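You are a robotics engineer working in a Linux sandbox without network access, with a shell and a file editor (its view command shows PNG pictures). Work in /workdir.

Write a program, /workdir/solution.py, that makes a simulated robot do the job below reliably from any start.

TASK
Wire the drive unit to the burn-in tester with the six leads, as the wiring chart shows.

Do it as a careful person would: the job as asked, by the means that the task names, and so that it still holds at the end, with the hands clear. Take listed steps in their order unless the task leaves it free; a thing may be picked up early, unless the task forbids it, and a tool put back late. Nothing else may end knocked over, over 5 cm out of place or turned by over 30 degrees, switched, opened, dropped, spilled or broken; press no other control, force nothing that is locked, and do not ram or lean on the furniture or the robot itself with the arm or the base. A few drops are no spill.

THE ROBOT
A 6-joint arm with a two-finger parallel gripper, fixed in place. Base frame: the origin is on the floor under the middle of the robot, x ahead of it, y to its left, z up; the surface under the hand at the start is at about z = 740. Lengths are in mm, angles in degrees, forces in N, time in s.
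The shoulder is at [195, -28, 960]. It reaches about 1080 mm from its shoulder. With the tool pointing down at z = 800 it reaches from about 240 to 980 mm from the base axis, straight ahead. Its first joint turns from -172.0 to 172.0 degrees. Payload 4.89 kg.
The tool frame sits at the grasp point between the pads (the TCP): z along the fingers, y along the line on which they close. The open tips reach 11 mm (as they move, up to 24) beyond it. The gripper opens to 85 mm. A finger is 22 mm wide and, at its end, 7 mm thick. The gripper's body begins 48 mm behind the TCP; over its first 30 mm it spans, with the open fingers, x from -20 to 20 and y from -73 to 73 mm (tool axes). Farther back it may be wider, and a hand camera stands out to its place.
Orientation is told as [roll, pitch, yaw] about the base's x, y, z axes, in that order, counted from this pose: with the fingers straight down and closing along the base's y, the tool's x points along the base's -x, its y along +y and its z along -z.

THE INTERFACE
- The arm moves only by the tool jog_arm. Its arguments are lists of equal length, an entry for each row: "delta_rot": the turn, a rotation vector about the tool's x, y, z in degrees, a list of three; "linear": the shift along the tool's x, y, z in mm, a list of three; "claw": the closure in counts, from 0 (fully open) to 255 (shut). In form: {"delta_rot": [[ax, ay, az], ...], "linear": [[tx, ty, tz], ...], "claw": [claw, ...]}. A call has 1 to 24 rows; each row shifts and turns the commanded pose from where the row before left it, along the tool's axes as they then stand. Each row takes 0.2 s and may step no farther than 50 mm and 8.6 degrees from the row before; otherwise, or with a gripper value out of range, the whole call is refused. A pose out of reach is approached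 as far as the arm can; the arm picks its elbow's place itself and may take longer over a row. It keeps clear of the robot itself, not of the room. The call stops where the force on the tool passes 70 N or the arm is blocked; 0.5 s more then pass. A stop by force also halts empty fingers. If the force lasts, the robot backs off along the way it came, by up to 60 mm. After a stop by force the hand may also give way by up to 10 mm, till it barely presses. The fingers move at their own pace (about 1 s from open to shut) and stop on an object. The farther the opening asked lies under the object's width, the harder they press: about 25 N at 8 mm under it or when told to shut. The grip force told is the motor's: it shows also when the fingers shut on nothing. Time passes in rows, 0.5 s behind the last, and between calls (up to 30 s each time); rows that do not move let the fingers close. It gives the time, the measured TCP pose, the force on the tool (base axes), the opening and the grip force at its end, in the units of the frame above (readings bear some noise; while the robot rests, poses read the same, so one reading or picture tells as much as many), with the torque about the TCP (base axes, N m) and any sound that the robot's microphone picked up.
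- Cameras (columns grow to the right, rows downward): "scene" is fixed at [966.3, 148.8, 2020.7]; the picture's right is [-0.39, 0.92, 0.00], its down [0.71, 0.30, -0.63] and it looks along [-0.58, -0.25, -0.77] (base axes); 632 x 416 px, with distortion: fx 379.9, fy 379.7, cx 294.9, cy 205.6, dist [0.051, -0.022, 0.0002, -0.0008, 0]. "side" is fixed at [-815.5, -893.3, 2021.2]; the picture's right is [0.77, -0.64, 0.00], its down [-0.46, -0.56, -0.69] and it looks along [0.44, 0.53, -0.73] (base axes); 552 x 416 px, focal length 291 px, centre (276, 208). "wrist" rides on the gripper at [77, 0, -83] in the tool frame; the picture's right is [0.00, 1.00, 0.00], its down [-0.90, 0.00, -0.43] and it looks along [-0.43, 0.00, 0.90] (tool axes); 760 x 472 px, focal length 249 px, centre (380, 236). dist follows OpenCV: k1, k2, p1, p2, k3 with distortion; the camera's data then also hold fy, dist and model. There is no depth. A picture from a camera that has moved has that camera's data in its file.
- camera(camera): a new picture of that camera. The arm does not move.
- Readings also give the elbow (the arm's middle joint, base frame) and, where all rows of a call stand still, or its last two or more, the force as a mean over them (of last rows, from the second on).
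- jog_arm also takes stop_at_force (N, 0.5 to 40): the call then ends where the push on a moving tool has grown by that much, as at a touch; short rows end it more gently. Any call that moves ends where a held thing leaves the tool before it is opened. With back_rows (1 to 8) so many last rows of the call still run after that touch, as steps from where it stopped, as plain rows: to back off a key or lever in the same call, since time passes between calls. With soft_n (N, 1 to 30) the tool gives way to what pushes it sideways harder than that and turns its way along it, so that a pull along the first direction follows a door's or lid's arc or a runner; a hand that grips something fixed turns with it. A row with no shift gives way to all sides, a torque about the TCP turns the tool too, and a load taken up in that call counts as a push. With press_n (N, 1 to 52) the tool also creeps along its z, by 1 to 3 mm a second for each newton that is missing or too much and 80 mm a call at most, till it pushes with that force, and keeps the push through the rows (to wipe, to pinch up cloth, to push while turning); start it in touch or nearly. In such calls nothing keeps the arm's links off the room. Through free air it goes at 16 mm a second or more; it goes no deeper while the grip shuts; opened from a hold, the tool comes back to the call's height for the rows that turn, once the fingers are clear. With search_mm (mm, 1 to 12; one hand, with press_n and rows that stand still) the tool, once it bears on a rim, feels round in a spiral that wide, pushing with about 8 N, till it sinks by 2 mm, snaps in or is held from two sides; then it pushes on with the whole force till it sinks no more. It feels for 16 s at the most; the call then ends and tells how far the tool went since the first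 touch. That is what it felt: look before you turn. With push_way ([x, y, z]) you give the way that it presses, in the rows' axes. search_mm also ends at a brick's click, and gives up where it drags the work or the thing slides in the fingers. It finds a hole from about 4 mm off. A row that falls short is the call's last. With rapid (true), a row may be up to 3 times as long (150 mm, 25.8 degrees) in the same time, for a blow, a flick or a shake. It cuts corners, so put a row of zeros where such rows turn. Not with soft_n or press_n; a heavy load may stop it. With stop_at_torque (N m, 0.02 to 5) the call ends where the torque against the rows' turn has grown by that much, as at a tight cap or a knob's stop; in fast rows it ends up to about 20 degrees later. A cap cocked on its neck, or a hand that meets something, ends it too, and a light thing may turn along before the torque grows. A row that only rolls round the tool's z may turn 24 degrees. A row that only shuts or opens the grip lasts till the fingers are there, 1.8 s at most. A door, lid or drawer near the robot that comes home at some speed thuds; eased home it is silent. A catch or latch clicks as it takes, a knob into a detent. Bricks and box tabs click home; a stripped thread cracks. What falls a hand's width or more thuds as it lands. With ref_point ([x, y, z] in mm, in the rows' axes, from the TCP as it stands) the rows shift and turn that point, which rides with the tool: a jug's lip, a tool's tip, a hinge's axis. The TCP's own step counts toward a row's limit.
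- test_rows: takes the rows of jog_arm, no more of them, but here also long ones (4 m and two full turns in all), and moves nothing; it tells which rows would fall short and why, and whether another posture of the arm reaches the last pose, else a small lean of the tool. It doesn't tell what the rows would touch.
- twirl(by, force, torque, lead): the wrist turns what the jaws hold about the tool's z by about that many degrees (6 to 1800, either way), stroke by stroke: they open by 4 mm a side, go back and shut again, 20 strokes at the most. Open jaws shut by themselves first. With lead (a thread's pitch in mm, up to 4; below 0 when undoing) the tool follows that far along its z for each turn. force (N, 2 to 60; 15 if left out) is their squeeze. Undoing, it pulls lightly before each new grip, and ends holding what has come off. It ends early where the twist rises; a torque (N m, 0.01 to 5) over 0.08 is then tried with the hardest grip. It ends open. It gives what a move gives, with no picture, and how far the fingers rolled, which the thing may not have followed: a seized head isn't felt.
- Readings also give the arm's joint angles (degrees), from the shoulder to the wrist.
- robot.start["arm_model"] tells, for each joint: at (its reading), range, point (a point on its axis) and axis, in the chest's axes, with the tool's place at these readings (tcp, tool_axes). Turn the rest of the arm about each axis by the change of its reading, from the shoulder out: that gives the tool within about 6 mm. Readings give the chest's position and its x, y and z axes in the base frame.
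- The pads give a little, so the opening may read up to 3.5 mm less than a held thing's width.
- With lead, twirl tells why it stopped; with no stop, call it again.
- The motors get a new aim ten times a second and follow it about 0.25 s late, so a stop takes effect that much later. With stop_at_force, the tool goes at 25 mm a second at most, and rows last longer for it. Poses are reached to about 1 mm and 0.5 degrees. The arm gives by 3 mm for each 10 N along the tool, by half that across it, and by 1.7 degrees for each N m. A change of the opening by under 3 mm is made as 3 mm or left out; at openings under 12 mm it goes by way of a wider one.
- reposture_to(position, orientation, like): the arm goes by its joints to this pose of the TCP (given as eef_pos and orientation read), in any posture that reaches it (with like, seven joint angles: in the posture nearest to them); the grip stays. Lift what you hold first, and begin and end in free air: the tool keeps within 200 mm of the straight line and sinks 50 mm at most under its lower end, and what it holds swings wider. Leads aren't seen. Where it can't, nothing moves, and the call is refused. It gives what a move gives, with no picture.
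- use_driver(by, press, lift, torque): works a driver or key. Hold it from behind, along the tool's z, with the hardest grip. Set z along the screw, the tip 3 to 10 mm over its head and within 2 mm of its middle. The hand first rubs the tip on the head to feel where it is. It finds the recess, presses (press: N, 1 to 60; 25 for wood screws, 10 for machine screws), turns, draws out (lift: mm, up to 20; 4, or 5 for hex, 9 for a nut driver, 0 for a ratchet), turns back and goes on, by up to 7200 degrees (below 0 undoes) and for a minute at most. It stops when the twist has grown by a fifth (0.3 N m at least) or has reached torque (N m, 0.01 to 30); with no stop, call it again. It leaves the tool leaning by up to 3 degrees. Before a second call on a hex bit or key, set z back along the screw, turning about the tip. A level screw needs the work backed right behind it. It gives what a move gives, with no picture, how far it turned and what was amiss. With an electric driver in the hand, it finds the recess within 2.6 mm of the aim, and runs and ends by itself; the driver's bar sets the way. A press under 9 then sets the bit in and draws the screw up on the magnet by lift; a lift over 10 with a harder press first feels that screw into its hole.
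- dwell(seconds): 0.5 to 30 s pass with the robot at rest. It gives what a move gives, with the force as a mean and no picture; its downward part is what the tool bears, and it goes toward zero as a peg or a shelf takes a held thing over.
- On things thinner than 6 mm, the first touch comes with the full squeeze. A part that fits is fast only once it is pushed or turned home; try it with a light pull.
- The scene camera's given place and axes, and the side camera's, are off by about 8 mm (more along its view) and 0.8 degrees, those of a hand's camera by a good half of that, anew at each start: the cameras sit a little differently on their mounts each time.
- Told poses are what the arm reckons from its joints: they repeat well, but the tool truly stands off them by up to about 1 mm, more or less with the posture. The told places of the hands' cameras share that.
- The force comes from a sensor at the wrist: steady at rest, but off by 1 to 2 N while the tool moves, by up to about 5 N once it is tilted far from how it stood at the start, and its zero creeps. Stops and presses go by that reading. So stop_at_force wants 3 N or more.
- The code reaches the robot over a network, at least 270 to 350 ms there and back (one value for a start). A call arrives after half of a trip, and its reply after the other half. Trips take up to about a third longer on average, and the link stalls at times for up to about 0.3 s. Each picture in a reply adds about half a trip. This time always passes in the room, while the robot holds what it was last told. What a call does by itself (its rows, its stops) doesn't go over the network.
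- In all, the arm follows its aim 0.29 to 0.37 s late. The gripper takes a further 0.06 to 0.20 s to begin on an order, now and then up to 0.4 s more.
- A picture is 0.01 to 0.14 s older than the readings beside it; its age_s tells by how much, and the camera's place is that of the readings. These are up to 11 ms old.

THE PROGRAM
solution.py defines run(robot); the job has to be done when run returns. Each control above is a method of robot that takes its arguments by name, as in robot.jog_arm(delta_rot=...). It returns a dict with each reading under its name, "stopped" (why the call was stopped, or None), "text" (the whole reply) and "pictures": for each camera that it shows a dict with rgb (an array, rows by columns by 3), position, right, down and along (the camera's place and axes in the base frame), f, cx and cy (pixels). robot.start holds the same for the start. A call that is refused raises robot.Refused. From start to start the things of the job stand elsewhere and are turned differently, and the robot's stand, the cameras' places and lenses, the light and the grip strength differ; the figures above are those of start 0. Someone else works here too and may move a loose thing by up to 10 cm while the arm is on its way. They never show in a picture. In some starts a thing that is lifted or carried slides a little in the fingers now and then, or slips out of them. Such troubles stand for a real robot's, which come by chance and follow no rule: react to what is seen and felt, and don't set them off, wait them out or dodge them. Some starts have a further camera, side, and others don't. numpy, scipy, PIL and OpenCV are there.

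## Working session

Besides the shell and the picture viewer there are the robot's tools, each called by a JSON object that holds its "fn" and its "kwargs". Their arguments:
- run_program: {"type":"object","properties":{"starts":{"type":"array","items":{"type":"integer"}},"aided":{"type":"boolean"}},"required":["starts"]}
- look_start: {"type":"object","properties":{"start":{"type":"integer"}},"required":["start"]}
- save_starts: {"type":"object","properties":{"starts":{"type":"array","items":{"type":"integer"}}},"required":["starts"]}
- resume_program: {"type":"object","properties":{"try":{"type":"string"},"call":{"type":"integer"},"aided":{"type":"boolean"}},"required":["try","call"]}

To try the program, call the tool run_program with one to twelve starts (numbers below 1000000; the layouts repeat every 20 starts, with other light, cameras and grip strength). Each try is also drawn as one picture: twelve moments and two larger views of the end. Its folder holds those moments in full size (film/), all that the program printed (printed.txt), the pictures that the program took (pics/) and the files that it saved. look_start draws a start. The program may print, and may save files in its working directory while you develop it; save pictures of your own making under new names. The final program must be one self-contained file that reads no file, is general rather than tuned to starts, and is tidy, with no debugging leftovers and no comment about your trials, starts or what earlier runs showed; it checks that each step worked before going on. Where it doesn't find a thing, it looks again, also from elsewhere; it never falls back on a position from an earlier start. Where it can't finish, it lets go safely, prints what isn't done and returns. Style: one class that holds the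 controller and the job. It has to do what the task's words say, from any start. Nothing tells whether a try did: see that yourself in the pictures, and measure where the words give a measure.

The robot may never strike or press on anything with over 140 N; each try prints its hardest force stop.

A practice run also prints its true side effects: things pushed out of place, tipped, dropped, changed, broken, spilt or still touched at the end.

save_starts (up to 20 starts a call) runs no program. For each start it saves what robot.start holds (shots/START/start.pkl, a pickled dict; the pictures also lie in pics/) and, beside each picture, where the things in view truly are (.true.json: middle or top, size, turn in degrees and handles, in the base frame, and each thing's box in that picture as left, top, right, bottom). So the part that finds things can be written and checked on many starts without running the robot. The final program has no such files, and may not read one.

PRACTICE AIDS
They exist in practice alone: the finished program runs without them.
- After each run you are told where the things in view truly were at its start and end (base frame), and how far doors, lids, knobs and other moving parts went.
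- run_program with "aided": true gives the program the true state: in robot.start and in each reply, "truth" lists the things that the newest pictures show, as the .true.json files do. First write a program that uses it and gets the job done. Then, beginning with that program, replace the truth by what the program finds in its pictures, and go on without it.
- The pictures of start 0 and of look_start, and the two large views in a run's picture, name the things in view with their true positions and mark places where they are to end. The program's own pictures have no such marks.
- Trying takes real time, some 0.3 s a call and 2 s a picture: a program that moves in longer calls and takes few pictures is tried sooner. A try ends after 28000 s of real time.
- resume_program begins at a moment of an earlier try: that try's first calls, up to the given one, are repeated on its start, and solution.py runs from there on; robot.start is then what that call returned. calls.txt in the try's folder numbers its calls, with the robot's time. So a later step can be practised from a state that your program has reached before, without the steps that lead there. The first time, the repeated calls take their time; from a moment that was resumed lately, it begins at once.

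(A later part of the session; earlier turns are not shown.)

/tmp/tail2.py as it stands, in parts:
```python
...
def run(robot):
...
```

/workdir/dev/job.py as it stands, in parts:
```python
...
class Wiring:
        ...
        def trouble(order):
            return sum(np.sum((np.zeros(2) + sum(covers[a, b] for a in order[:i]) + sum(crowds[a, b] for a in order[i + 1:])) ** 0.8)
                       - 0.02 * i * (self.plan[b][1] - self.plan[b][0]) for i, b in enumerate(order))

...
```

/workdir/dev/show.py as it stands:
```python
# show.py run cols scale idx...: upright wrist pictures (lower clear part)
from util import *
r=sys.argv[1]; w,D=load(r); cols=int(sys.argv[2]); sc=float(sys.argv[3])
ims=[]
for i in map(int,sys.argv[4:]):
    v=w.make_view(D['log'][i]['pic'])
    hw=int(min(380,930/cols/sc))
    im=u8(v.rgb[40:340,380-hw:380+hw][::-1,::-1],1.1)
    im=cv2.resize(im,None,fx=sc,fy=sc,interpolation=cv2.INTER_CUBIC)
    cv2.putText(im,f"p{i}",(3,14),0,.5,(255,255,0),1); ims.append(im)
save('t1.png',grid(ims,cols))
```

{"fn": "run_program", "kwargs": {"starts": [136,138,119,111,112,115,117,102]}}

```text
start 136: the program ran to its end; ended at 756 s after 395 calls; force stops 0; side effects: none; picture: runs/015_start136/film.png
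truly, at the start (base frame, mm): red test lead middle [250.0, -444.0, 742.0]; red test plug middle [389.0, -464.0, 746.0], turned -107.0 degrees; red test plug middle [376.0, -506.0, 746.0], turned -107.0 degrees; black test lead middle [595.0, -196.0, 742.0]; black test plug middle [713.0, -270.0, 746.0], turned -131.0 degrees; black test plug middle [685.0, -303.0, 746.0], turned -131.0 degrees; white test lead middle [191.0, -589.0, 743.0]; white test plug middle [303.0, -669.0, 745.0], turned -134.0 degrees; white test plug middle [273.0, -701.0, 745.0], turned -135.0 degrees; yellow test lead middle [505.0, -262.0, 742.0]; yellow test plug middle [632.0, -319.0, 746.0], turned -123.0 degrees; yellow test plug middle [608.0, -356.0, 746.0], turned -123.0 degrees; blue test lead middle [134.0, -490.0, 743.0]; blue test plug middle [276.0, -516.0, 746.0], turned -108.0 degrees; blue test plug middle [255.0, -544.0, 746.0], turned -101.0 degrees; green test lead middle [342.0, -404.0, 742.0]
truly, at the end (base frame, mm): red test lead middle [475.0, -452.0, 767.0]; red test plug middle [643.0, -381.0, 780.0], turned -134.0 degrees; red test plug middle [412.0, -612.0, 780.0], turned 45.0 degrees; black test lead middle [439.0, -420.0, 753.0]; black test plug middle [617.0, -407.0, 780.0], turned -134.0 degrees; black test plug middle [437.0, -586.0, 780.0], turned -135.0 degrees; white test lead middle [402.0, -495.0, 768.0]; white test plug middle [591.0, -431.0, 780.0], turned -135.0 degrees; white test plug middle [335.0, -687.0, 780.0], turned -135.0 degrees; yellow test lead middle [374.0, -519.0, 768.0]; yellow test plug middle [566.0, -457.0, 780.0], turned -135.0 degrees; yellow test plug middle [310.0, -713.0, 780.0], turned -135.0 degrees; blue test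 lead middle [376.0, -472.0, 758.0]; blue test plug middle [541.0, -483.0, 780.0], turned -135.0 degrees; blue test plug middle [387.0, -637.0, 780.0], turned -135.0 degrees; green test lead middle [382.0, -481.0, 757.0]
12 seated

start 138: the program ran to its end; ended at 633 s after 346 calls; force stops 0; side effects: none; picture: runs/015_start138/film.png
truly, at the start (base frame, mm): red test lead middle [335.0, -427.0, 744.0]; red test plug middle [377.0, -555.0, 746.0], turned -168.0 degrees; red test plug middle [347.0, -570.0, 746.0], turned -170.0 degrees; black test lead middle [543.0, -308.0, 742.0]; black test plug middle [659.0, -385.0, 746.0], turned -133.0 degrees; black test plug middle [629.0, -417.0, 746.0], turned -133.0 degrees; white test lead middle [112.0, -737.0, 742.0]; white test plug middle [237.0, -797.0, 745.0], turned -125.0 degrees; white test plug middle [212.0, -833.0, 745.0], turned -125.0 degrees; yellow test lead middle [452.0, -328.0, 742.0]; yellow test plug middle [557.0, -420.0, 746.0], turned -140.0 degrees; yellow test plug middle [524.0, -448.0, 746.0], turned -140.0 degrees; blue test lead middle [275.0, -559.0, 742.0]; blue test plug middle [340.0, -683.0, 746.0], turned -161.0 degrees; blue test plug middle [298.0, -697.0, 746.0], turned -161.0 degrees; green test lead middle [387.0, -435.0, 742.0]
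truly, at the end (base frame, mm): red test lead middle [454.0, -492.0, 763.0]; red test plug middle [412.0, -682.0, 780.0], turned -135.0 degrees; black test lead middle [439.0, -486.0, 759.0]; black test plug middle [617.0, -477.0, 780.0], turned -135.0 degrees; black test plug middle [438.0, -657.0, 780.0], turned -135.0 degrees; white test lead middle [401.0, -567.0, 769.0]; white test plug middle [591.0, -502.0, 780.0], turned -135.0 degrees; white test plug middle [335.0, -758.0, 780.0], turned -135.0 degrees; yellow test lead middle [374.0, -591.0, 769.0]; yellow test plug middle [566.0, -528.0, 780.0], turned -135.0 degrees; yellow test plug middle [310.0, -784.0, 780.0], turned -135.0 degrees; blue test lead middle [374.0, -545.0, 758.0]; blue test plug middle [541.0, -554.0, 780.0], turned -135.0 degrees; blue test plug middle [387.0, -708.0, 780.0], turned -135.0 degrees; green test lead middle [387.0, -573.0, 764.0]; green test plug middle [515.0, -578.0, 780.0], turned -135.0 degrees
12 seated

start 119: the program ran to its end; ended at 569 s after 309 calls; force stops 0; side effects: none; picture: runs/015_start119/film.png
truly, at the start (base frame, mm): red test lead middle [388.0, -344.0, 742.0]; red test plug middle [478.0, -451.0, 746.0], turned -149.0 degrees; red test plug middle [441.0, -474.0, 746.0], turned -149.0 degrees; black test lead middle [640.0, -169.0, 742.0]; black test plug middle [777.0, -195.0, 746.0], turned -110.0 degrees; black test plug middle [762.0, -237.0, 746.0], turned -110.0 degrees; white test lead middle [140.0, -547.0, 742.0]; white test plug middle [277.0, -567.0, 745.0], turned -107.0 degrees; white test plug middle [263.0, -609.0, 745.0], turned -107.0 degrees; yellow test lead middle [452.0, -230.0, 743.0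]; yellow test plug middle [584.0, -272.0, 746.0], turned -115.0 degrees; yellow test plug middle [567.0, -314.0, 746.0], turned -120.0 degrees; blue test lead middle [247.0, -409.0, 742.0]; blue test plug middle [357.0, -495.0, 746.0], turned -137.0 degrees; blue test plug middle [325.0, -525.0, 746.0], turned -137.0 degrees; green test lead middle [455.0, -290.0, 743.0]
truly, at the end (base frame, mm): red test lead middle [527.0, -354.0, 759.0]; red test plug middle [483.0, -541.0, 780.0], turned -135.0 degrees; black test lead middle [513.0, -342.0, 760.0]; black test plug middle [508.0, -516.0, 780.0], turned -135.0 degrees; white test lead middle [471.0, -426.0, 775.0]; white test plug middle [662.0, -361.0, 780.0], turned -135.0 degrees; white test plug middle [406.0, -617.0, 780.0], turned -135.0 degrees; yellow test lead middle [450.0, -453.0, 766.0]; yellow test plug middle [637.0, -387.0, 780.0], turned -135.0 degrees; yellow test plug middle [381.0, -643.0, 780.0], turned -135.0 degrees; blue test lead middle [444.0, -403.0, 763.0]; blue test plug middle [612.0, -412.0, 780.0], turned -135.0 degrees; blue test plug middle [457.0, -566.0, 780.0], turned -135.0 degrees; green test lead middle [438.0, -474.0, 766.0]; green test plug middle [585.0, -437.0, 780.0], turned -135.0 degrees; green test plug middle [431.0, -591.0, 780.0], turned -135.0 degrees
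12 seated

start 111: the program ran to its end; ended at 911 s after 489 calls; force stops 1, the hardest at 83 N; side effects: none; picture: runs/015_start111/film.png
truly, at the start (base frame, mm): red test lead middle [439.0, -276.0, 750.0]; red test plug middle [538.0, -362.0, 746.0], turned -141.0 degrees; red test plug middle [504.0, -391.0, 746.0], turned -140.0 degrees; black test lead middle [608.0, -54.0, 742.0]; black test plug middle [704.0, -156.0, 746.0], turned -146.0 degrees; black test plug middle [668.0, -180.0, 746.0], turned -146.0 degrees; white test lead middle [188.0, -358.0, 742.0]; white test plug middle [224.0, -492.0, 745.0], turned -174.0 degrees; white test plug middle [181.0, -496.0, 745.0], turned -174.0 degrees; yellow test lead middle [427.0, -235.0, 742.0]; yellow test plug middle [561.0, -252.0, 746.0], turned -112.0 degrees; yellow test plug middle [556.0, -295.0, 746.0], turned -111.0 degrees; blue test lead middle [278.0, -316.0, 742.0]; blue test plug middle [307.0, -453.0, 746.0], turned -159.0 degrees; green test lead middle [373.0, -246.0, 744.0]; green test plug middle [492.0, -319.0, 746.0], turned -129.0 degrees
truly, at the end (base frame, mm): red test lead middle [479.0, -343.0, 766.0]; red test plug middle [447.0, -506.0, 780.0], turned -135.0 degrees; black test lead middle [468.0, -341.0, 766.0]; black test plug middle [473.0, -480.0, 780.0], turned -135.0 degrees; white test lead middle [435.0, -390.0, 768.0]; white test plug middle [626.0, -326.0, 780.0], turned -134.0 degrees; white test plug middle [370.0, -581.0, 780.0], turned -137.0 degrees; yellow test lead middle [417.0, -412.0, 772.0]; yellow test plug middle [601.0, -352.0, 780.0], turned -134.0 degrees; yellow test plug middle [345.0, -607.0, 780.0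], turned -135.0 degrees; blue test lead middle [443.0, -374.0, 768.0]; blue test plug middle [576.0, -377.0, 780.0], turned -135.0 degrees; blue test plug middle [422.0, -531.0, 780.0], turned -135.0 degrees; green test lead middle [384.0, -395.0, 756.0]; green test plug middle [550.0, -402.0, 780.0], turned -135.0 degrees; green test plug middle [396.0, -556.0, 780.0], turned -135.0 degrees
12 seated

start 112: the program ran to its end; ended at 546 s after 309 calls; force stops 0; side effects: none; picture: runs/015_start112/film.png
truly, at the start (base frame, mm): red test lead middle [286.0, -366.0, 744.0]; red test plug middle [337.0, -504.0, 746.0], turned -172.0 degrees; red test plug middle [275.0, -500.0, 746.0], turned -168.0 degrees; black test lead middle [475.0, -150.0, 742.0]; black test plug middle [557.0, -263.0, 746.0], turned -153.0 degrees; black test plug middle [518.0, -283.0, 746.0], turned -153.0 degrees; white test lead middle [106.0, -579.0, 743.0]; white test plug middle [165.0, -705.0, 745.0], turned -163.0 degrees; white test plug middle [122.0, -715.0, 745.0], turned -164.0 degrees; yellow test lead middle [386.0, -237.0, 742.0]; yellow test plug middle [484.0, -336.0, 746.0], turned -144.0 degrees; yellow test plug middle [449.0, -362.0, 746.0], turned -144.0 degrees; blue test lead middle [62.0, -500.0, 743.0]; blue test plug middle [200.0, -516.0, 746.0], turned -113.0 degrees; blue test plug middle [189.0, -559.0, 746.0], turned -103.0 degrees; green test lead middle [243.0, -364.0, 743.0]
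truly, at the end (base frame, mm): red test lead middle [385.0, -423.0, 762.0]; red test plug middle [342.0, -612.0, 780.0], turned -135.0 degrees; black test lead middle [372.0, -413.0, 758.0]; black test plug middle [367.0, -586.0, 780.0], turned -135.0 degrees; white test lead middle [333.0, -500.0, 776.0]; white test plug middle [264.0, -687.0, 780.0], turned -135.0 degrees; yellow test lead middle [303.0, -523.0, 763.0]; yellow test plug middle [496.0, -458.0, 780.0], turned -135.0 degrees; yellow test plug middle [240.0, -713.0, 780.0], turned -135.0 degrees; blue test lead middle [350.0, -484.0, 771.0]; blue test plug middle [470.0, -483.0, 780.0], turned -135.0 degrees; blue test plug middle [316.0, -637.0, 780.0], turned -136.0 degrees; green test lead middle [282.0, -497.0, 755.0]; green test plug middle [444.0, -508.0, 780.0], turned -135.0 degrees; green test plug middle [290.0, -662.0, 780.0], turned -135.0 degrees; wiring chart middle [607.0, -702.0, 915.0], turned -134.0 degrees
12 seated

start 115: the program ran to its end; ended at 1108 s after 626 calls; force stops 0; side effects: none; picture: runs/015_start115/film.png
truly, at the start (base frame, mm): red test lead middle [267.0, -339.0, 742.0]; red test plug middle [381.0, -420.0, 746.0], turned -134.0 degrees; red test plug middle [350.0, -451.0, 746.0], turned -134.0 degrees; black test lead middle [476.0, -181.0, 745.0]; black test plug middle [618.0, -162.0, 746.0], turned -93.0 degrees; black test plug middle [608.0, -224.0, 746.0], turned -100.0 degrees; white test lead middle [88.0, -463.0, 742.0]; white test plug middle [212.0, -523.0, 745.0], turned -125.0 degrees; white test plug middle [187.0, -559.0, 745.0], turned -125.0 degrees; yellow test lead middle [475.0, -145.0, 744.0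]; yellow test plug middle [547.0, -266.0, 746.0], turned -163.0 degrees; yellow test plug middle [504.0, -281.0, 746.0], turned -153.0 degrees; blue test lead middle [270.0, -420.0, 742.0]; blue test plug middle [387.0, -502.0, 746.0], turned -146.0 degrees; blue test plug middle [350.0, -526.0, 746.0], turned -147.0 degrees; green test lead middle [333.0, -301.0, 742.0]
truly, at the end (base frame, mm): red test lead middle [467.0, -371.0, 768.0]; red test plug middle [412.0, -541.0, 780.0], turned -135.0 degrees; black test lead middle [465.0, -383.0, 774.0]; black test plug middle [437.0, -515.0, 780.0], turned -135.0 degrees; white test lead middle [402.0, -428.0, 762.0]; white test plug middle [335.0, -617.0, 780.0], turned -136.0 degrees; yellow test lead middle [405.0, -458.0, 779.0]; yellow test plug middle [311.0, -642.0, 780.0], turned -136.0 degrees; yellow test plug middle [566.0, -387.0, 780.0], turned -135.0 degrees; blue test lead middle [367.0, -423.0, 756.0]; blue test plug middle [541.0, -412.0, 780.0], turned -135.0 degrees; blue test plug middle [387.0, -566.0, 780.0], turned -135.0 degrees; green test lead middle [349.0, -433.0, 757.0]; green test plug middle [515.0, -437.0, 779.0], turned -135.0 degrees; green test plug middle [361.0, -591.0, 780.0], turned -135.0 degrees; wiring chart middle [649.0, -652.0, 915.0], turned -137.0 degrees
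12 seated

start 117: the program ran to its end; ended at 1434 s after 763 calls; force stops 1, the hardest at 90 N; side effects: none; picture: runs/015_start117/film.png
truly, at the start (base frame, mm): red test lead middle [590.0, -355.0, 744.0]; red test plug middle [631.0, -488.0, 746.0], turned -172.0 degrees; red test plug middle [588.0, -494.0, 746.0], turned -171.0 degrees; black test lead middle [684.0, -220.0, 742.0]; black test plug middle [820.0, -252.0, 746.0], turned -112.0 degrees; black test plug middle [803.0, -293.0, 746.0], turned -112.0 degrees; white test lead middle [295.0, -560.0, 742.0]; white test plug middle [413.0, -633.0, 745.0], turned -131.0 degrees; white test plug middle [384.0, -666.0, 745.0], turned -131.0 degrees; yellow test lead middle [614.0, -279.0, 744.0]; yellow test plug middle [744.0, -332.0, 746.0], turned -120.0 degrees; yellow test plug middle [720.0, -368.0, 746.0], turned -118.0 degrees; blue test lead middle [418.0, -410.0, 742.0]; blue test plug middle [500.0, -523.0, 746.0], turned -153.0 degrees; blue test plug middle [461.0, -543.0, 746.0], turned -153.0 degrees; green test lead middle [580.0, -318.0, 746.0]
truly, at the end (base frame, mm): red test lead middle [637.0, -420.0, 769.0]; red test plug middle [589.0, -576.0, 780.0], turned -136.0 degrees; black test lead middle [622.0, -374.0, 759.0]; black test plug middle [614.0, -551.0, 780.0], turned -135.0 degrees; white test lead middle [575.0, -462.0, 769.0]; white test plug middle [768.0, -396.0, 780.0], turned -135.0 degrees; white test plug middle [512.0, -652.0, 780.0], turned -136.0 degrees; yellow test lead middle [563.0, -494.0, 764.0]; yellow test plug middle [743.0, -422.0, 780.0], turned -135.0 degrees; yellow test plug middle [487.0, -678.0, 780.0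], turned -135.0 degrees; blue test lead middle [562.0, -453.0, 758.0]; blue test plug middle [718.0, -448.0, 780.0], turned -135.0 degrees; blue test plug middle [563.0, -602.0, 780.0], turned -135.0 degrees; green test lead middle [563.0, -478.0, 758.0]; green test plug middle [691.0, -472.0, 779.0], turned -135.0 degrees; green test plug middle [537.0, -626.0, 780.0], turned -136.0 degrees
12 seated

start 102: the program ran to its end; ended at 1130 s after 581 calls; force stops 0; side effects: none; picture: runs/015_start102/film.png
truly, at the start (base frame, mm): red test lead middle [308.0, -341.0, 743.0]; red test plug middle [374.0, -463.0, 746.0], turned -159.0 degrees; red test plug middle [334.0, -479.0, 746.0], turned -160.0 degrees; black test lead middle [458.0, -273.0, 742.0]; black test plug middle [595.0, -297.0, 746.0], turned -109.0 degrees; black test plug middle [581.0, -338.0, 746.0], turned -109.0 degrees; white test lead middle [155.0, -591.0, 742.0]; white test plug middle [249.0, -692.0, 745.0], turned -146.0 degrees; white test plug middle [213.0, -717.0, 745.0], turned -146.0 degrees; yellow test lead middle [359.0, -302.0, 745.0]; yellow test plug middle [496.0, -341.0, 746.0], turned -115.0 degrees; yellow test plug middle [469.0, -385.0, 746.0], turned -122.0 degrees; blue test lead middle [239.0, -508.0, 742.0]; blue test plug middle [342.0, -603.0, 746.0], turned -142.0 degrees; blue test plug middle [307.0, -630.0, 746.0], turned -142.0 degrees; green test lead middle [406.0, -362.0, 743.0]
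truly, at the end (base frame, mm): red test lead middle [449.0, -426.0, 763.0]; red test plug middle [643.0, -381.0, 780.0], turned -135.0 degrees; red test plug middle [412.0, -611.0, 780.0], turned -135.0 degrees; black test lead middle [431.0, -429.0, 759.0]; black test plug middle [617.0, -406.0, 780.0], turned -134.0 degrees; black test plug middle [437.0, -586.0, 780.0], turned -135.0 degrees; white test lead middle [404.0, -495.0, 770.0]; white test plug middle [591.0, -431.0, 780.0], turned -135.0 degrees; white test plug middle [335.0, -687.0, 780.0], turned -138.0 degrees; yellow test lead middle [387.0, -532.0, 783.0]; yellow test plug middle [566.0, -458.0, 780.0], turned 45.0 degrees; yellow test plug middle [310.0, -713.0, 780.0], turned 44.0 degrees; blue test lead middle [369.0, -479.0, 758.0]; blue test plug middle [541.0, -483.0, 780.0], turned -135.0 degrees; blue test plug middle [387.0, -637.0, 780.0], turned -135.0 degrees; green test lead middle [397.0, -494.0, 772.0]
12 seated
```

```bash
cd /workdir/dev; python3 brief.py 015_start111 015_start117 | cut -c1-200
```

```text
== 015_start111

31s p9 c19 red0 h-7 s0.83/0.89 g12.4 st12.4 push16.5+
63s p15 c37 red1 h-29 s0.78/0.82 g11.6 st11.6 push16.3+
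95s p21 c55 green0 h6 s0.78/0.85 g14.0 st14.0 push11.6+
126s p27 c73 green1 h39 s0.79/0.88 g14.0 STOP stopped in row 11: the force on the tool passed its limit at 83 N (the st14.0F23 LAY down green [372.7 -381.8 765.5] 1.87 0.00 HOME red 0 1.25 8.2 True 12
181s p35 c101 green1 h-11 s0.79/0.87 g14.0H st14.0N push11.1+
213s p41 c119 red1 h-61 s0.59/0.84 NOFIT DRAW 3.52 PINCH 2.40 drawn 2.40
256s p47 c138 red1 h-38 s0.75/0.84 g11.6 st11.6 push16.8+
290s p53 c156 black1 h-9 s0.75/0.67 g12.4 st12.4 push16.6+
324s p59 c174 black0 h70 s0.71/0.80 g12.0 st12.0 push16.3+
357s p65 c192 blue1 h-25 s0.83/0.88 g12.4 st12.4 push17.1+
388s p71 c210 blue0 h-29 s0.82/0.87 bl101/101 DRAW 4.07 PINCH 3.20 drawn SHORT 3.20 HOME blue 1 1.50 8.2 True 12.0
446s p78 c237 blue0 h-161 s0.84/0.88 bl50/50 DRAW 8.6 PINCH 3.60 drawn SHORT 3.60 HOME blue 1 1.25 7.6 True 11.6
497s p85 c263 blue0 h173 s0.84/0.87 bl64/64 NOFIT DRAW 32.8 dn3.1
524s p91 c279 blue0 h175 s0.84/0.88 bl53/53 NOFIT DRAW 20.7 dn2.8
550s p97 c295 blue0 h174 s0.84/0.87 bl71/71 NOFIT DRAW 24.3 dn3.4
576s p103 c311 yellow1 h26 s0.81/0.91 g12.4 st12.4 push16.1+
609s p109 c329 yellow0 h69 s0.83/0.91 g11.6 st11.6 push1.4- SEARCH 17.0 True 11.6 [12.2 -11.9 1.44]
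646s p115 c348 white0 h-41 s0.85/0.91 g14.0 st14.0 push12.7+
679s p121 c366 white1 h-71 s0.86/0.91 g14.0 st14.0 push12.8+
711s p127 c384 blue0 h177 s0.56/0.62 bl303/257 NOFIT DRAW 14.5 PINCH 2.80 drawn 2.80
746s p133 c402 blue0 h135 s0.74/0.81 bl75/75 NOFIT DRAW 12.6 PINCH 3.20 drawn 3.20
781s p139 c420 blue0 h93 s0.00/0.51 bl276/223 DRAW 35.4 dn23.2
810s p145 c436 blue0 h94 s0.00/0.46 bl317/268 DRAW 4.23 dn2.9
839s p151 c452 blue0 h93 s0.00/0.47 bl338/294 DRAW 19.5 PINCH 3.20 drawn 3.20
875s p157 c470 blue0 h94 s0.69/0.74 bl24/24 g11.6 st11.6N push10.8- rock13.0+
== 015_start117

31s p9 c19 green1 h3 s0.78/0.87 g14.1 st14.1 push12.1+
65s p15 c37 green0 h13 s0.77/0.88 g14.1 st14.1 push7.2- rock7.5- rock11.7+
102s p21 c57 blue1 h-19 s0.81/0.88 g12.5 st12.5 push16.6+
135s p27 c75 blue0 h3 s0.77/0.87 g11.5 st11.5 push15.4+
168s p33 c93 yellow1 h66 s0.82/0.90 NOFIT DRAW 1.46 PINCH 3.20 drawn 3.20
206s p39 c111 yellow1 h25 s0.84/0.90 g12.5 st12.5 push16.4+
241s p45 c129 yellow0 h78 s0.83/0.90 g12.5 st12.5 push16.4+
276s p51 c147 black1 h24 s0.77/0.62 g12.5 st12.5 push16.1+
311s p57 c165 black0 h69 s0.62/0.72 pre(0.76,0,-0.3) g11.5 st11.5 push15.5+
347s p63 c183 white0 h1 s0.82/0.90 g14.1 st14.1 push11.6+
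380s p69 c201 white1 h-68 s0.69/0.77 bl30/0 DRAW 5.6 PINCH 2.90 drawn 2.90
425s p75 c221 white1 h-87 s0.87/0.90 g14.1 st14.1 push12.3+
459s p81 c239 red0 h18 s0.81/0.89 bl2/2 g12.5 st12.5 push15.7+
492s p87 c257 red1 h53 s0.52/0.70 bl280/268 DRAW 32.2 dn11.7 HOME white 0 1.25 0.94 True 14.1
534s p94 c281 red1 h-103 s0.51/ DRAW 19.5 dn2.1 HOME white 0 1.25 0.94 True 14.1
581s p101 c305 red1 h-105 s0.58/ DRAW 33.6 PINCH 1.60 drawn SHORT 1.60 STOP None [7.8 -4.42 -21.1] [39.5 -24.0 -48.3] STOP None [-6.8 6.0 22.4] [0.90 -0.50 0.40] [red0 gap 3.75] HOME red 0 3.50 4.01 T
646s p108 c337 red1 h65 s0.68/0.66 bl266/266 DRAW 38.5 dn9.5
674s p114 c353 red1 h65 s0.70/0.66 bl182/182 DRAW 54.9 dn9.2
702s p120 c369 red1 h65 s0.69/0.69 bl178/178 DRAW 64.3 dn4.4
730s p126 c385 red1 h66 s0.67/0.77 bl147/147 DRAW 76.3 dn3.5
760s p132 c401 red1 h68 s0.66/0.80 bl143/143 DRAW 80.2 dn11.4
788s p138 c417 red1 h67 s0.64/0.81 bl123/123 DRAW 91.3 dn9.7
816s p144 c433 red1 h66 s0.70/0.80 bl136/136 DRAW 95.6 dn7.3
844s p150 c449 red1 h68 s0.64/0.79 bl114/114 DRAW 109.2
860s p155 c459 red1 h66 s0.63/0.80 bl115/115 DRAW 108.5
878s p160 c469 red1 h68 s0.65/0.80 bl120/120 DRAW 105.5
893s p165 c479 red1 h67 s0.64/0.79 bl114/114 DRAW 106.3
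910s p170 c489 red1 h67 s0.64/0.80 bl118/118 DRAW 104.4
925s p175 c499 red1 h68 s0.65/0.79 bl117/117 DRAW 105.6
941s p180 c509 red1 h67 s0.65/0.79 bl122/122 DRAW 106.4
956s p185 c519 red1 h66 s0.65/0.79 bl116/116 g12.0 STOP stopped in row 12: the force on the tool passed its limit at 90 N (the st3.50NF28 LAY down red [599.8 -351.0 765.5] 2.39 0.00 [red0 gap 3.00] HO
1012s p193 c547 white0 h20 s0.00/0.65 bl209/209 NOFIT DRAW None
1027s p198 c557 white0 h18 s0.00/0.62 bl201/201 NOFIT DRAW None
1043s p203 c567 white0 h20 s0.00/0.61 bl205/205 NOFIT DRAW None
1058s p208 c577 white0 h13 s0.00/0.63 bl204/204 NOFIT DRAW None
1076s p213 c587 white0 h27 s0.00/0.61 bl233/233 NOFIT DRAW None
1091s p218 c597 white0 h30 s0.00/0.64 bl237/237 NOFIT DRAW None
1108s p223 c607 white0 h24 s0.00/0.59 bl217/217 NOFIT DRAW None
1124s p228 c617 white0 h16 s0.00/0.61 bl310/310 DRAW 8.0 PINCH 3.20 drawn 3.20
1174s p234 c637 white0 h40 s0.84/0.86 g14.1 st14.1N push0.7- SEARCH 9.7 False 14.1 [6.9 -6.7 -0.36] rock9.9- rock10.0- rock10.6- rock10.9- WIGGLE [True True] -0.14 [white0 gap 4.75] HOME white 0 4.00 
1249s p243 c675 red1 h-33 s0.74/0.78 bl25/25 pre(0.68,9,2.8) dn3.9
1274s p248 c689 red1 h-35 s0.70/0.74 bl51/51 dn3.5 HOME blue 0 1.25 1.33 True 11.5 HOME white 0 1.25 -0.05 True 14.1
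1327s p254 c717 red1 h-36 s0.77/0.82 DRAW 30.4 dn4.4 HOME white 0 1.25 0.66 True 14.1
1372s p261 c741 red1 h-29 s0.70/0.77 bl20/20 g12.5 st12.5 push1.5- SEARCH 7.0 False 12.5 [5.8 -4.02 7.4] rock7.3- rock14.3- rock19.1+
```

```bash
cd /workdir/dev && cat seq.py; sed -n '/^126s/,/^181s/p' ../runs/015_start111/notes.txt | grep -v " seat "; python3 show.py 015_start111 3 0.85 26 27 29 30 31 34
```

```text
# seq.py run lo hi : ortho views of the overview pictures
from util import *
r=sys.argv[1]; w,D=load(r)
ims=[]
lo=int(sys.argv[2]) if len(sys.argv)>2 else 0
hi=int(sys.argv[3]) if len(sys.argv)>3 else 9999
for i,L in enumerate(D['log']):
    if i>7 and lo<=i<=hi and L['pic']['position'][2]>1070:
        v=w.make_view(L['pic'])
        R,O=np.meshgrid(np.arange(-390,390,1.6),np.arange(-10,330,1.6))
        im=u8(w.sample(v,v.rgb,w.panel_point(w.middle,R,-34,O)),1.1).copy()
        cv2.putText(im,f"p{i} {L['t']:.0f}s",(5,200),0,.5,(0,0,0),1); ims.append(im)
save('seq.png',grid(ims[:32],4))
126s p27 c73 plug [green [491.8 -383.6 745.5] -6.0 0.79] 1 [[green [491.3 -383.6 745.5] -6.0 0.88]]
126s p27 c73 blocked 0.00 0.00 True
130s p28 c75 pre 0.85 3.00 0.26 0.00
135s p28 c77 down [-0.03 0.24 -0.59] [-0.20 -0.40 1.50]
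137s p29 c79 grip 14.0 [-0.26 -0.99 1.81] 0.00
142s p29 c80 STOP stopped in row 11: the force on the tool passed its limit at 83 N (the readings are from after the stop); the commanded pose is now the measured one [38.1 18.7 -6.3] [22.9 7.1 -2.70]
142s p30 c81 stage 14.0 [22.9 7.1 -2.70] False
142s p30 c81 lay down green [372.7 -381.8 765.5] 1.87 0.00
164s p31 c91 home red 0 1.25 8.2 True 12.0
181s p35 c101 plug [green [379.9 -406.6 745.5] -56.0 0.79] 1 [[green [380.2 -405.7 745.5] -55.0 0.87]]
```

View /workdir/pics/t1.png

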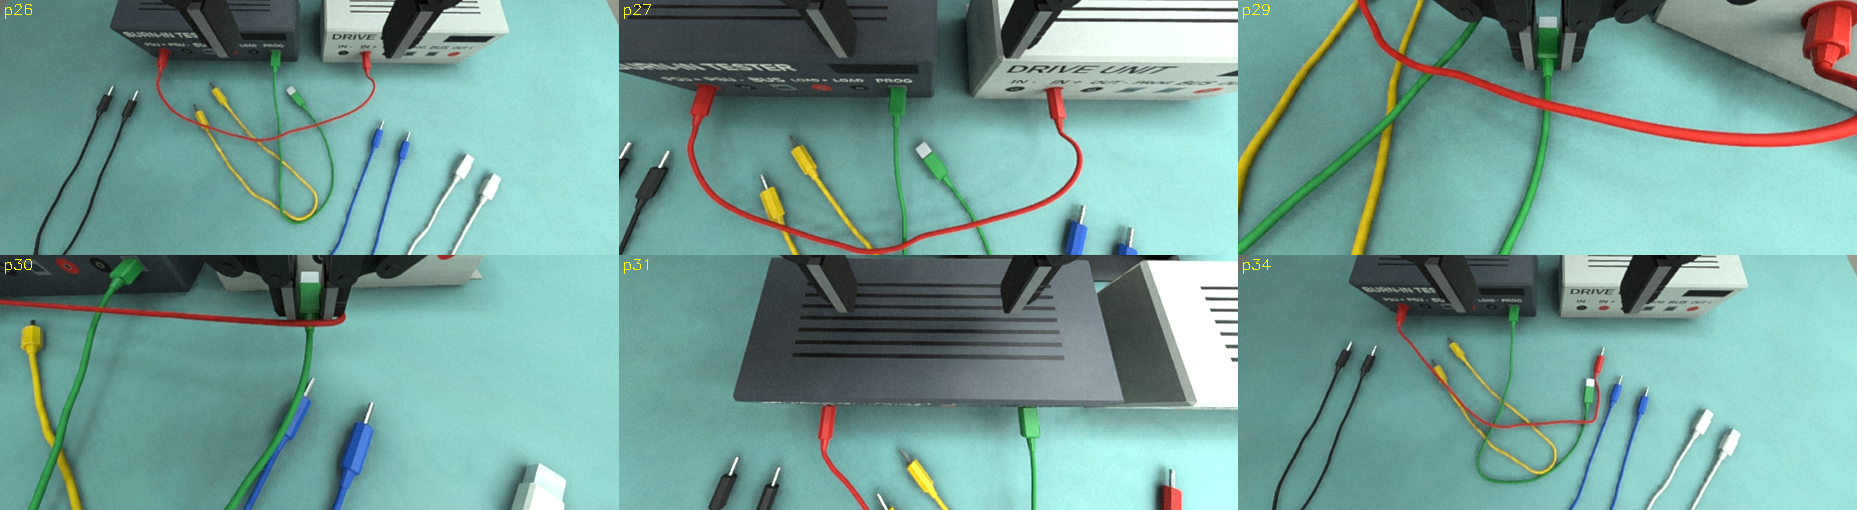

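```bash
cd /workdir/dev && python3 show.py 015_start117 3 0.85 62 80 86 87 93 100 107 185 192 228 242 260
```

```text
(no output)
```

View /workdir/pics/t1.png

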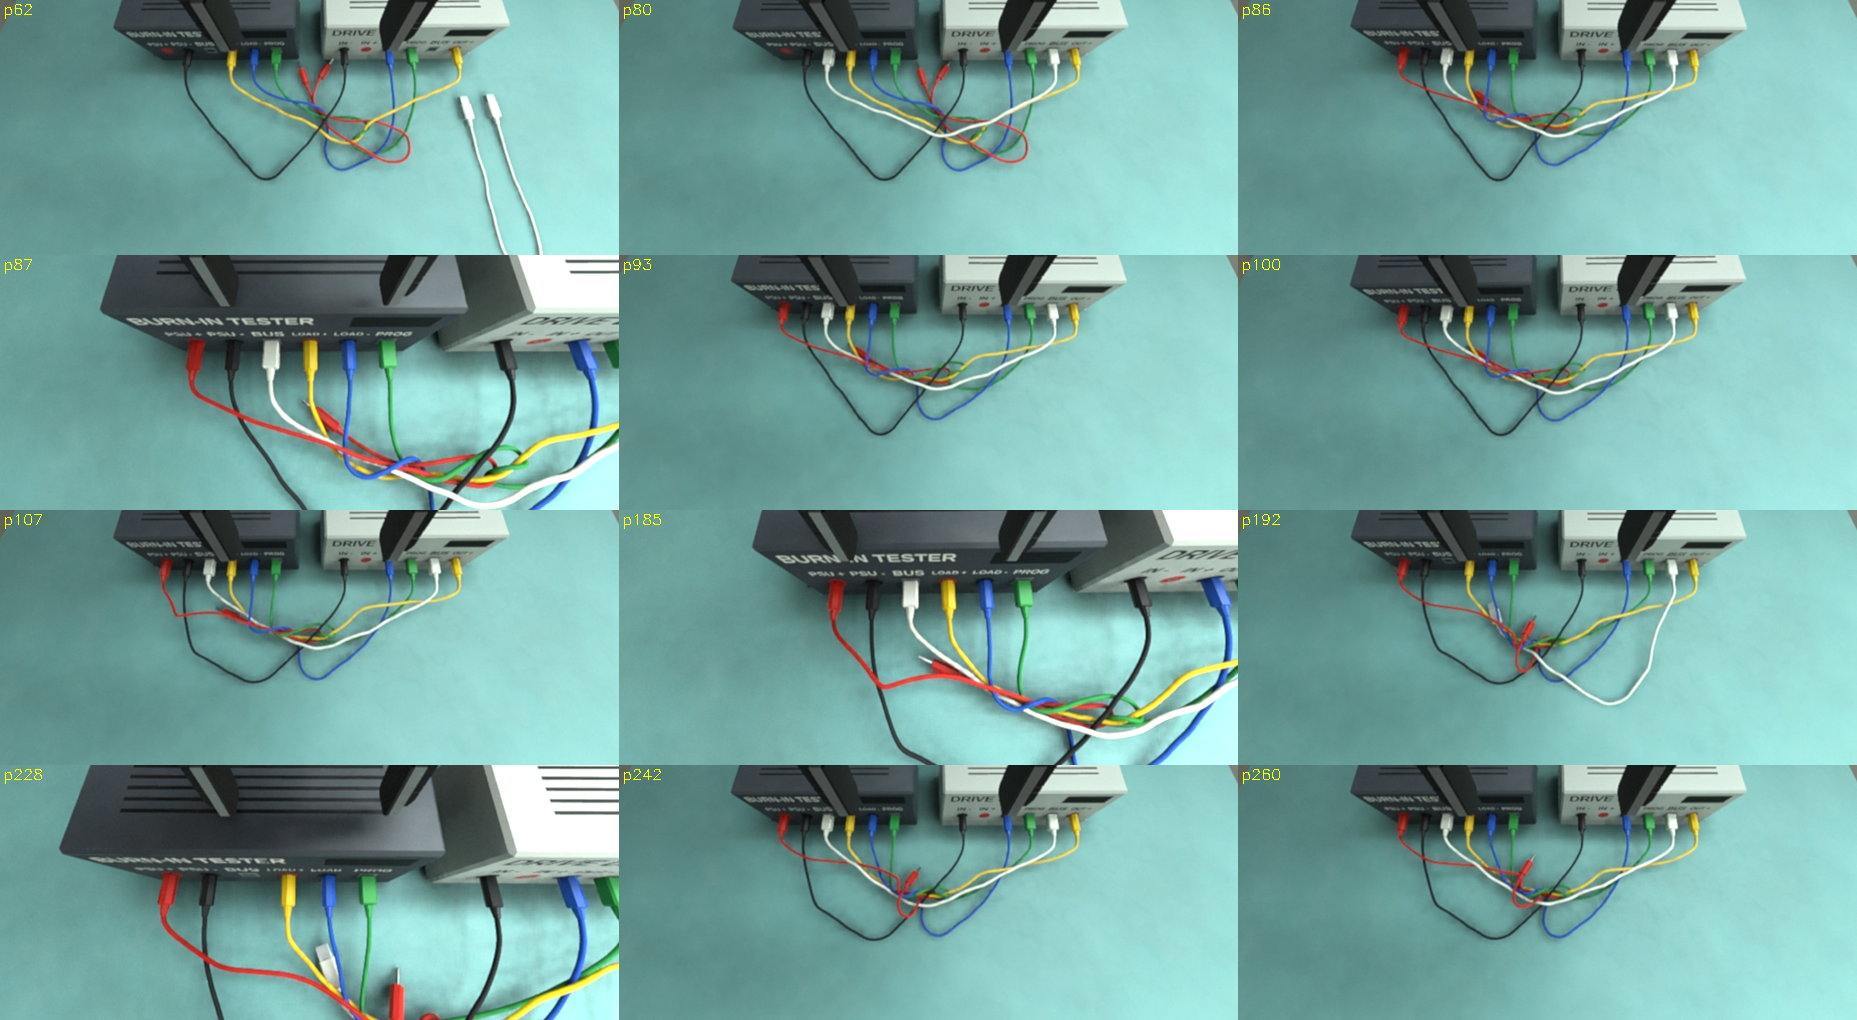

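```bash
cd /workdir/dev && cat > trouble.py <<'E'
# trouble.py run...: only the steps that were not smooth
import sys,subprocess,re
out=subprocess.run(['python3','brief.py']+sys.argv[1:],capture_output=True,text=True)
smooth=[]
for l in out.stdout.split('\n'):
    if re.search(r'st[\d.]+N? push[\d.]+\+$',l): smooth.append(l.split()[3]); continue
    if not l: continue
    if smooth: print('   ok:',' '.join(smooth)); smooth=[]
    print(re.sub(r'STOP stopped in row \d+: ','STOP ',l)[:190])
if smooth: print('   ok:',' '.join(smooth))
print(out.stderr[-500:])
E
python3 trouble.py 015_start136 015_start138 015_start119 015_start112 015_start115 015_start102
```

```text
== 015_start136
   ok: black1
67s p15 c37 black0 h65 s0.77/0.81 g11.6 st11.6 push2.9- SEARCH 8.9 False 11.6 [6.1 -6.5 1.93] rock11.8- rock18.9+
   ok: green1
141s p27 c76 green0 h31 s0.80/0.89 NOFIT DRAW 2.03 PINCH 3.70 drawn 3.70 [white1 gap 13.8]
   ok: green0 red0
244s p45 c131 red1 h-53 s0.83/0.90 NOFIT DRAW 15.5 dn6.2 [white1 gap 13.8]
272s p51 c147 red1 h-57 s0.84/0.91 NOFIT DRAW 17.5 PINCH 3.10 drawn 3.10 [white1 gap 13.8]
   ok: red1
345s p63 c184 blue0 h27 s0.83/0.89 g12.2 STOP the held thing left the tool; the commanded pose is  st0.00 HOME green 0 1.25 9.6 True 13.9 [white1 gap 13.8]
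   ok: blue0
424s p77 c228 blue1 h-37 s0.81/0.86 bl79/79 DRAW 1.50 PINCH 4.80 drawn 5.1
464s p83 c246 blue1 h-62 s0.83/0.88 bl81/81 DRAW 4.51 PINCH 3.10 drawn 3.10
   ok: blue1 white0 white1
608s p107 c320 yellow1 h4 s0.61/0.63 bl232/157 DRAW 1.32 PINCH 3.10 drawn 3.10
   ok: yellow1
676s p119 c356 yellow0 h65 s0.81/0.87 bl83/83 DRAW 3.22 PINCH 3.70 drawn SHORT 3.70
709s p125 c374 yellow0 h93 s0.86/0.90 g11.6 st11.6 push2.9- SEARCH 13.3 False 11.6 [9.5 -9.4 1.57] rock17.0- rock20.8+
== 015_start138
   ok: black1 black0 red1
127s p27 c73 red0 h-22 s0.82/0.90 bl95/95 DRAW 3.60 PINCH 3.10 drawn 3.10
   ok: red0 blue0 blue1 green1
295s p57 c164 green0 h-17 s0.77/0.88 bl76/76 NOFIT DRAW 13.2 PINCH 2.70 drawn SHORT 2.70 HOME red 0 1.50 1.31 True 11.6 HOME red 1 1.25 7.2 True 11.6
359s p65 c198 green0 h38 s0.80/0.89 NOFIT DRAW 2.40 PINCH 3.10 drawn 3.10
   ok: green0 white0 white1
488s p89 c271 yellow1 h-4 s0.77/0.82 bl63/63 DRAW 2.20 PINCH 2.70 drawn 2.70
   ok: yellow1
555s p101 c308 yellow0 h77 s0.79/0.85 bl120/120 DRAW 9.1 PINCH 3.10 drawn 3.10
   ok: yellow0
== 015_start119
   ok: green1 green0 yellow1 yellow0
165s p33 c91 red0 h-14 s0.68/0.74 bl248/202 DRAW 2.53 PINCH 2.80 drawn 2.40
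203s p39 c110 red1 h-23 s0.84/0.89 bl2/2 g12.2 STOP the held thing left the tool; the commanded pose is  st0.00N
   ok: red1
264s p52 c146 red0 h9 s0.74/0.85 bl82/82 DRAW 2.34 PINCH 3.10 drawn 3.10
   ok: red0
333s p64 c182 black1 h27 s0.80/0.65 NOFIT DRAW 1.61 PINCH 3.10 drawn 3.10
   ok: black1 black0 blue0 blue1 white0 white1
== 015_start112
   ok: green1 green0 yellow1 yellow0 black1 black0
215s p45 c127 red0 h5 s0.77/0.86 bl66/66 DRAW 5.7 PINCH 2.80 drawn 2.50
   ok: red0
287s p57 c165 red1 h-51 s0.84/0.88 bl145/145 DRAW 1.75 PINCH 3.10 drawn 3.10
   ok: red1 blue0
387s p75 c219 blue1 h-40 s0.83/0.89 bl35/35 DRAW 2.51 dn3.6
414s p81 c235 blue1 h-49 s0.83/0.89 bl117/117 DRAW 2.09 PINCH 3.10 drawn 3.10
448s p87 c253 blue1 h-52 s0.84/0.90 bl3/3 g12.3 st12.3 push9.0- rock12.5- rock17.2+
   ok: white0 white1
== 015_start115
   ok: green1 green0 black1
123s p27 c73 black0 h75 s0.67/0.77 g11.6 st11.6 push11.4- rock12.7- rock16.4+
   ok: red0 red1
219s p45 c129 yellow1 h18 s0.64/0.72 bl142/142 NOFIT DRAW 23.1 dn3.5
245s p51 c145 yellow1 h18 s0.64/0.71 bl148/148 NOFIT DRAW 13.9 PINCH 3.20 drawn SHORT 3.20 STOP None [8.8 -8.7 -12.0] [36.8 -37.5 -38.1] STOP None [-9.8 8.1 9.7] [-0.20 0.20 0.30] [red0 gap 
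307s p59 c179 yellow1 h-74 s0.50/0.50 bl163/140 DRAW 1.89 PINCH 3.50 drawn SHORT 3.50
338s p65 c197 yellow1 h-66 s0.53/0.52 bl160/104 DRAW 5.1 dn4.3 HOME black 0 1.25 1.97 True 11.6
379s p72 c221 yellow1 h4 s0.66/0.75 bl230/230 NOFIT DRAW 4.28 PINCH 3.20 drawn 3.20
   ok: blue1
442s p84 c257 blue0 h-10 s0.77/0.85 bl113/113 NOFIT DRAW 2.74 PINCH 2.70 drawn 2.70
478s p90 c276 blue0 h6 s0.58/0.66 bl154/102 DRAW 1.12 PINCH 3.20 drawn 3.20
   ok: blue0 white0 white1
603s p114 c348 yellow1 h-2 s0.55/0.69 bl388/333 DRAW 8.8 PINCH 3.20 drawn SHORT 3.20 [white0 gap 2.25] HOME red 0 1.75 3.24 True 11.6 HOME white 0 2.00 1.73 True 14.0 HOME red 1 1.50 7.3 Tru
675s p122 c388 yellow1 h0 s0.63/0.64 bl201/146 DRAW 6.6 PINCH 2.70 drawn 2.70
719s p128 c408 yellow1 h-120 s0.79/0.83 bl44/44 pre(0.80,4,2.5) dn11.0
746s p133 c422 yellow1 h-119 s0.78/0.83 bl42/42 dn5.8
772s p138 c436 yellow1 h-111 s0.78/0.82 DRAW 3.80 PINCH 2.40 drawn 2.40
   ok: yellow1
852s p152 c477 yellow0 h-152 s0.85/0.87 bl111/111 DRAW 18.5 dn4.7
877s p158 c493 yellow0 h-151 s0.83/0.87 bl123/123 DRAW 29.5 dn2.5
902s p164 c509 yellow0 h-151 s0.83/0.87 bl138/138 DRAW 30.8 dn4.0
931s p170 c525 yellow0 h-153 s0.84/0.88 bl137/137 DRAW 39.3 dn2.2
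956s p176 c541 yellow0 h-150 s0.85/0.89 bl136/136 DRAW 37.7 dn4.6
983s p182 c557 yellow0 h-150 s0.85/0.89 bl148/148 DRAW 43.2 dn10.4
1010s p188 c573 yellow0 h-145 s0.85/0.89 bl168/168 DRAW 24.7 dn3.9
1035s p194 c589 yellow0 h-144 s0.86/0.89 bl130/130 DRAW 36.7 PINCH 3.20 drawn 3.20
   ok: yellow0
== 015_start102
   ok: black1 black0 red1
131s p27 c73 red0 h-34 s0.73/0.68 bl46/0 DRAW 2.37 PINCH 3.20 drawn SHORT 3.20
164s p33 c91 red0 h-13 s0.74/0.82 bl41/41 DRAW 4.35 PINCH 2.40 drawn 2.40 HOME black 1 1.25 3.68 True 12.4
214s p40 c117 red0 h44 s0.87/0.88 bl77/77 DRAW 4.15 PINCH 3.20 drawn 3.20
256s p46 c136 red0 h102 s0.00/0.91 bl45/45 DRAW 7.3 PINCH 3.20 drawn 3.20
297s p52 c155 red0 h108 s0.88/0.91 bl49/49 DRAW 1.29 PINCH 2.80 drawn 2.80
   ok: blue0 blue1 green1
431s p76 c227 green0 h-12 s0.76/0.88 bl194/194 NOFIT DRAW 16.1 PINCH 2.80 drawn 2.80
   ok: green0 white0 white1
564s p100 c300 yellow1 h67 s0.63/0.70 bl272/272 DRAW 8.6 dn0.9 PINCH 3.60 drawn SHORT 4.00 [black1 gap 3.50] HOME black 1 3.25 3.28 True 12.4 [black1 gap 3.75]
611s p107 c326 yellow1 h64 s0.65/0.61 bl212/185 DRAW 18.6 dn1.8 [black1 gap 2.75] HOME black 1 2.50 2.88 True 12.4 [black1 gap 4.00]
654s p114 c350 yellow1 h59 s0.64/0.60 bl217/167 DRAW 27.2 dn9.5
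681s p120 c366 yellow1 h60 s0.64/0.62 bl235/180 DRAW 27.8 PINCH 5.2 drawn SHORT 5.6 HOME black 0 1.50 2.42 True 12.4
734s p127 c392 yellow1 h75 s0.69/0.73 bl227/227 DRAW 19.7 PINCH 3.20 drawn SHORT 3.20
768s p133 c410 yellow1 h60 s0.72/0.79 bl178/178 DRAW 17.8 PINCH 2.80 drawn SHORT 2.80
812s p139 c430 yellow1 h55 s0.70/0.75 bl185/185 DRAW 6.2 PINCH 4.40 drawn 4.40
   ok: yellow1
885s p151 c467 yellow0 h154 s0.64/0.69 bl238/189 NOFIT DRAW 12.5 PINCH 3.20 drawn 3.20
931s p157 c487 yellow0 h154 s0.80/0.91 NOFIT DRAW 4.65 PINCH 2.80 drawn 2.80
970s p163 c506 yellow0 h155 s0.81/0.90 bl47/47 NOFIT DRAW 8.7 PINCH 2.80 drawn 2.80
1019s p169 c526 yellow0 h142 s0.67/0.83 bl32/32 NOFIT DRAW 3.12 PINCH 2.80 drawn 2.80
   ok: yellow0 red0
```

```bash
cd /workdir/dev && python3 seq.py 015_start115 0 200 && python3 -c "
import cv2
a=cv2.imread('/workdir/pics/seq.png'); print(a.shape)"
```

```text
(1704, 1952, 3)
```

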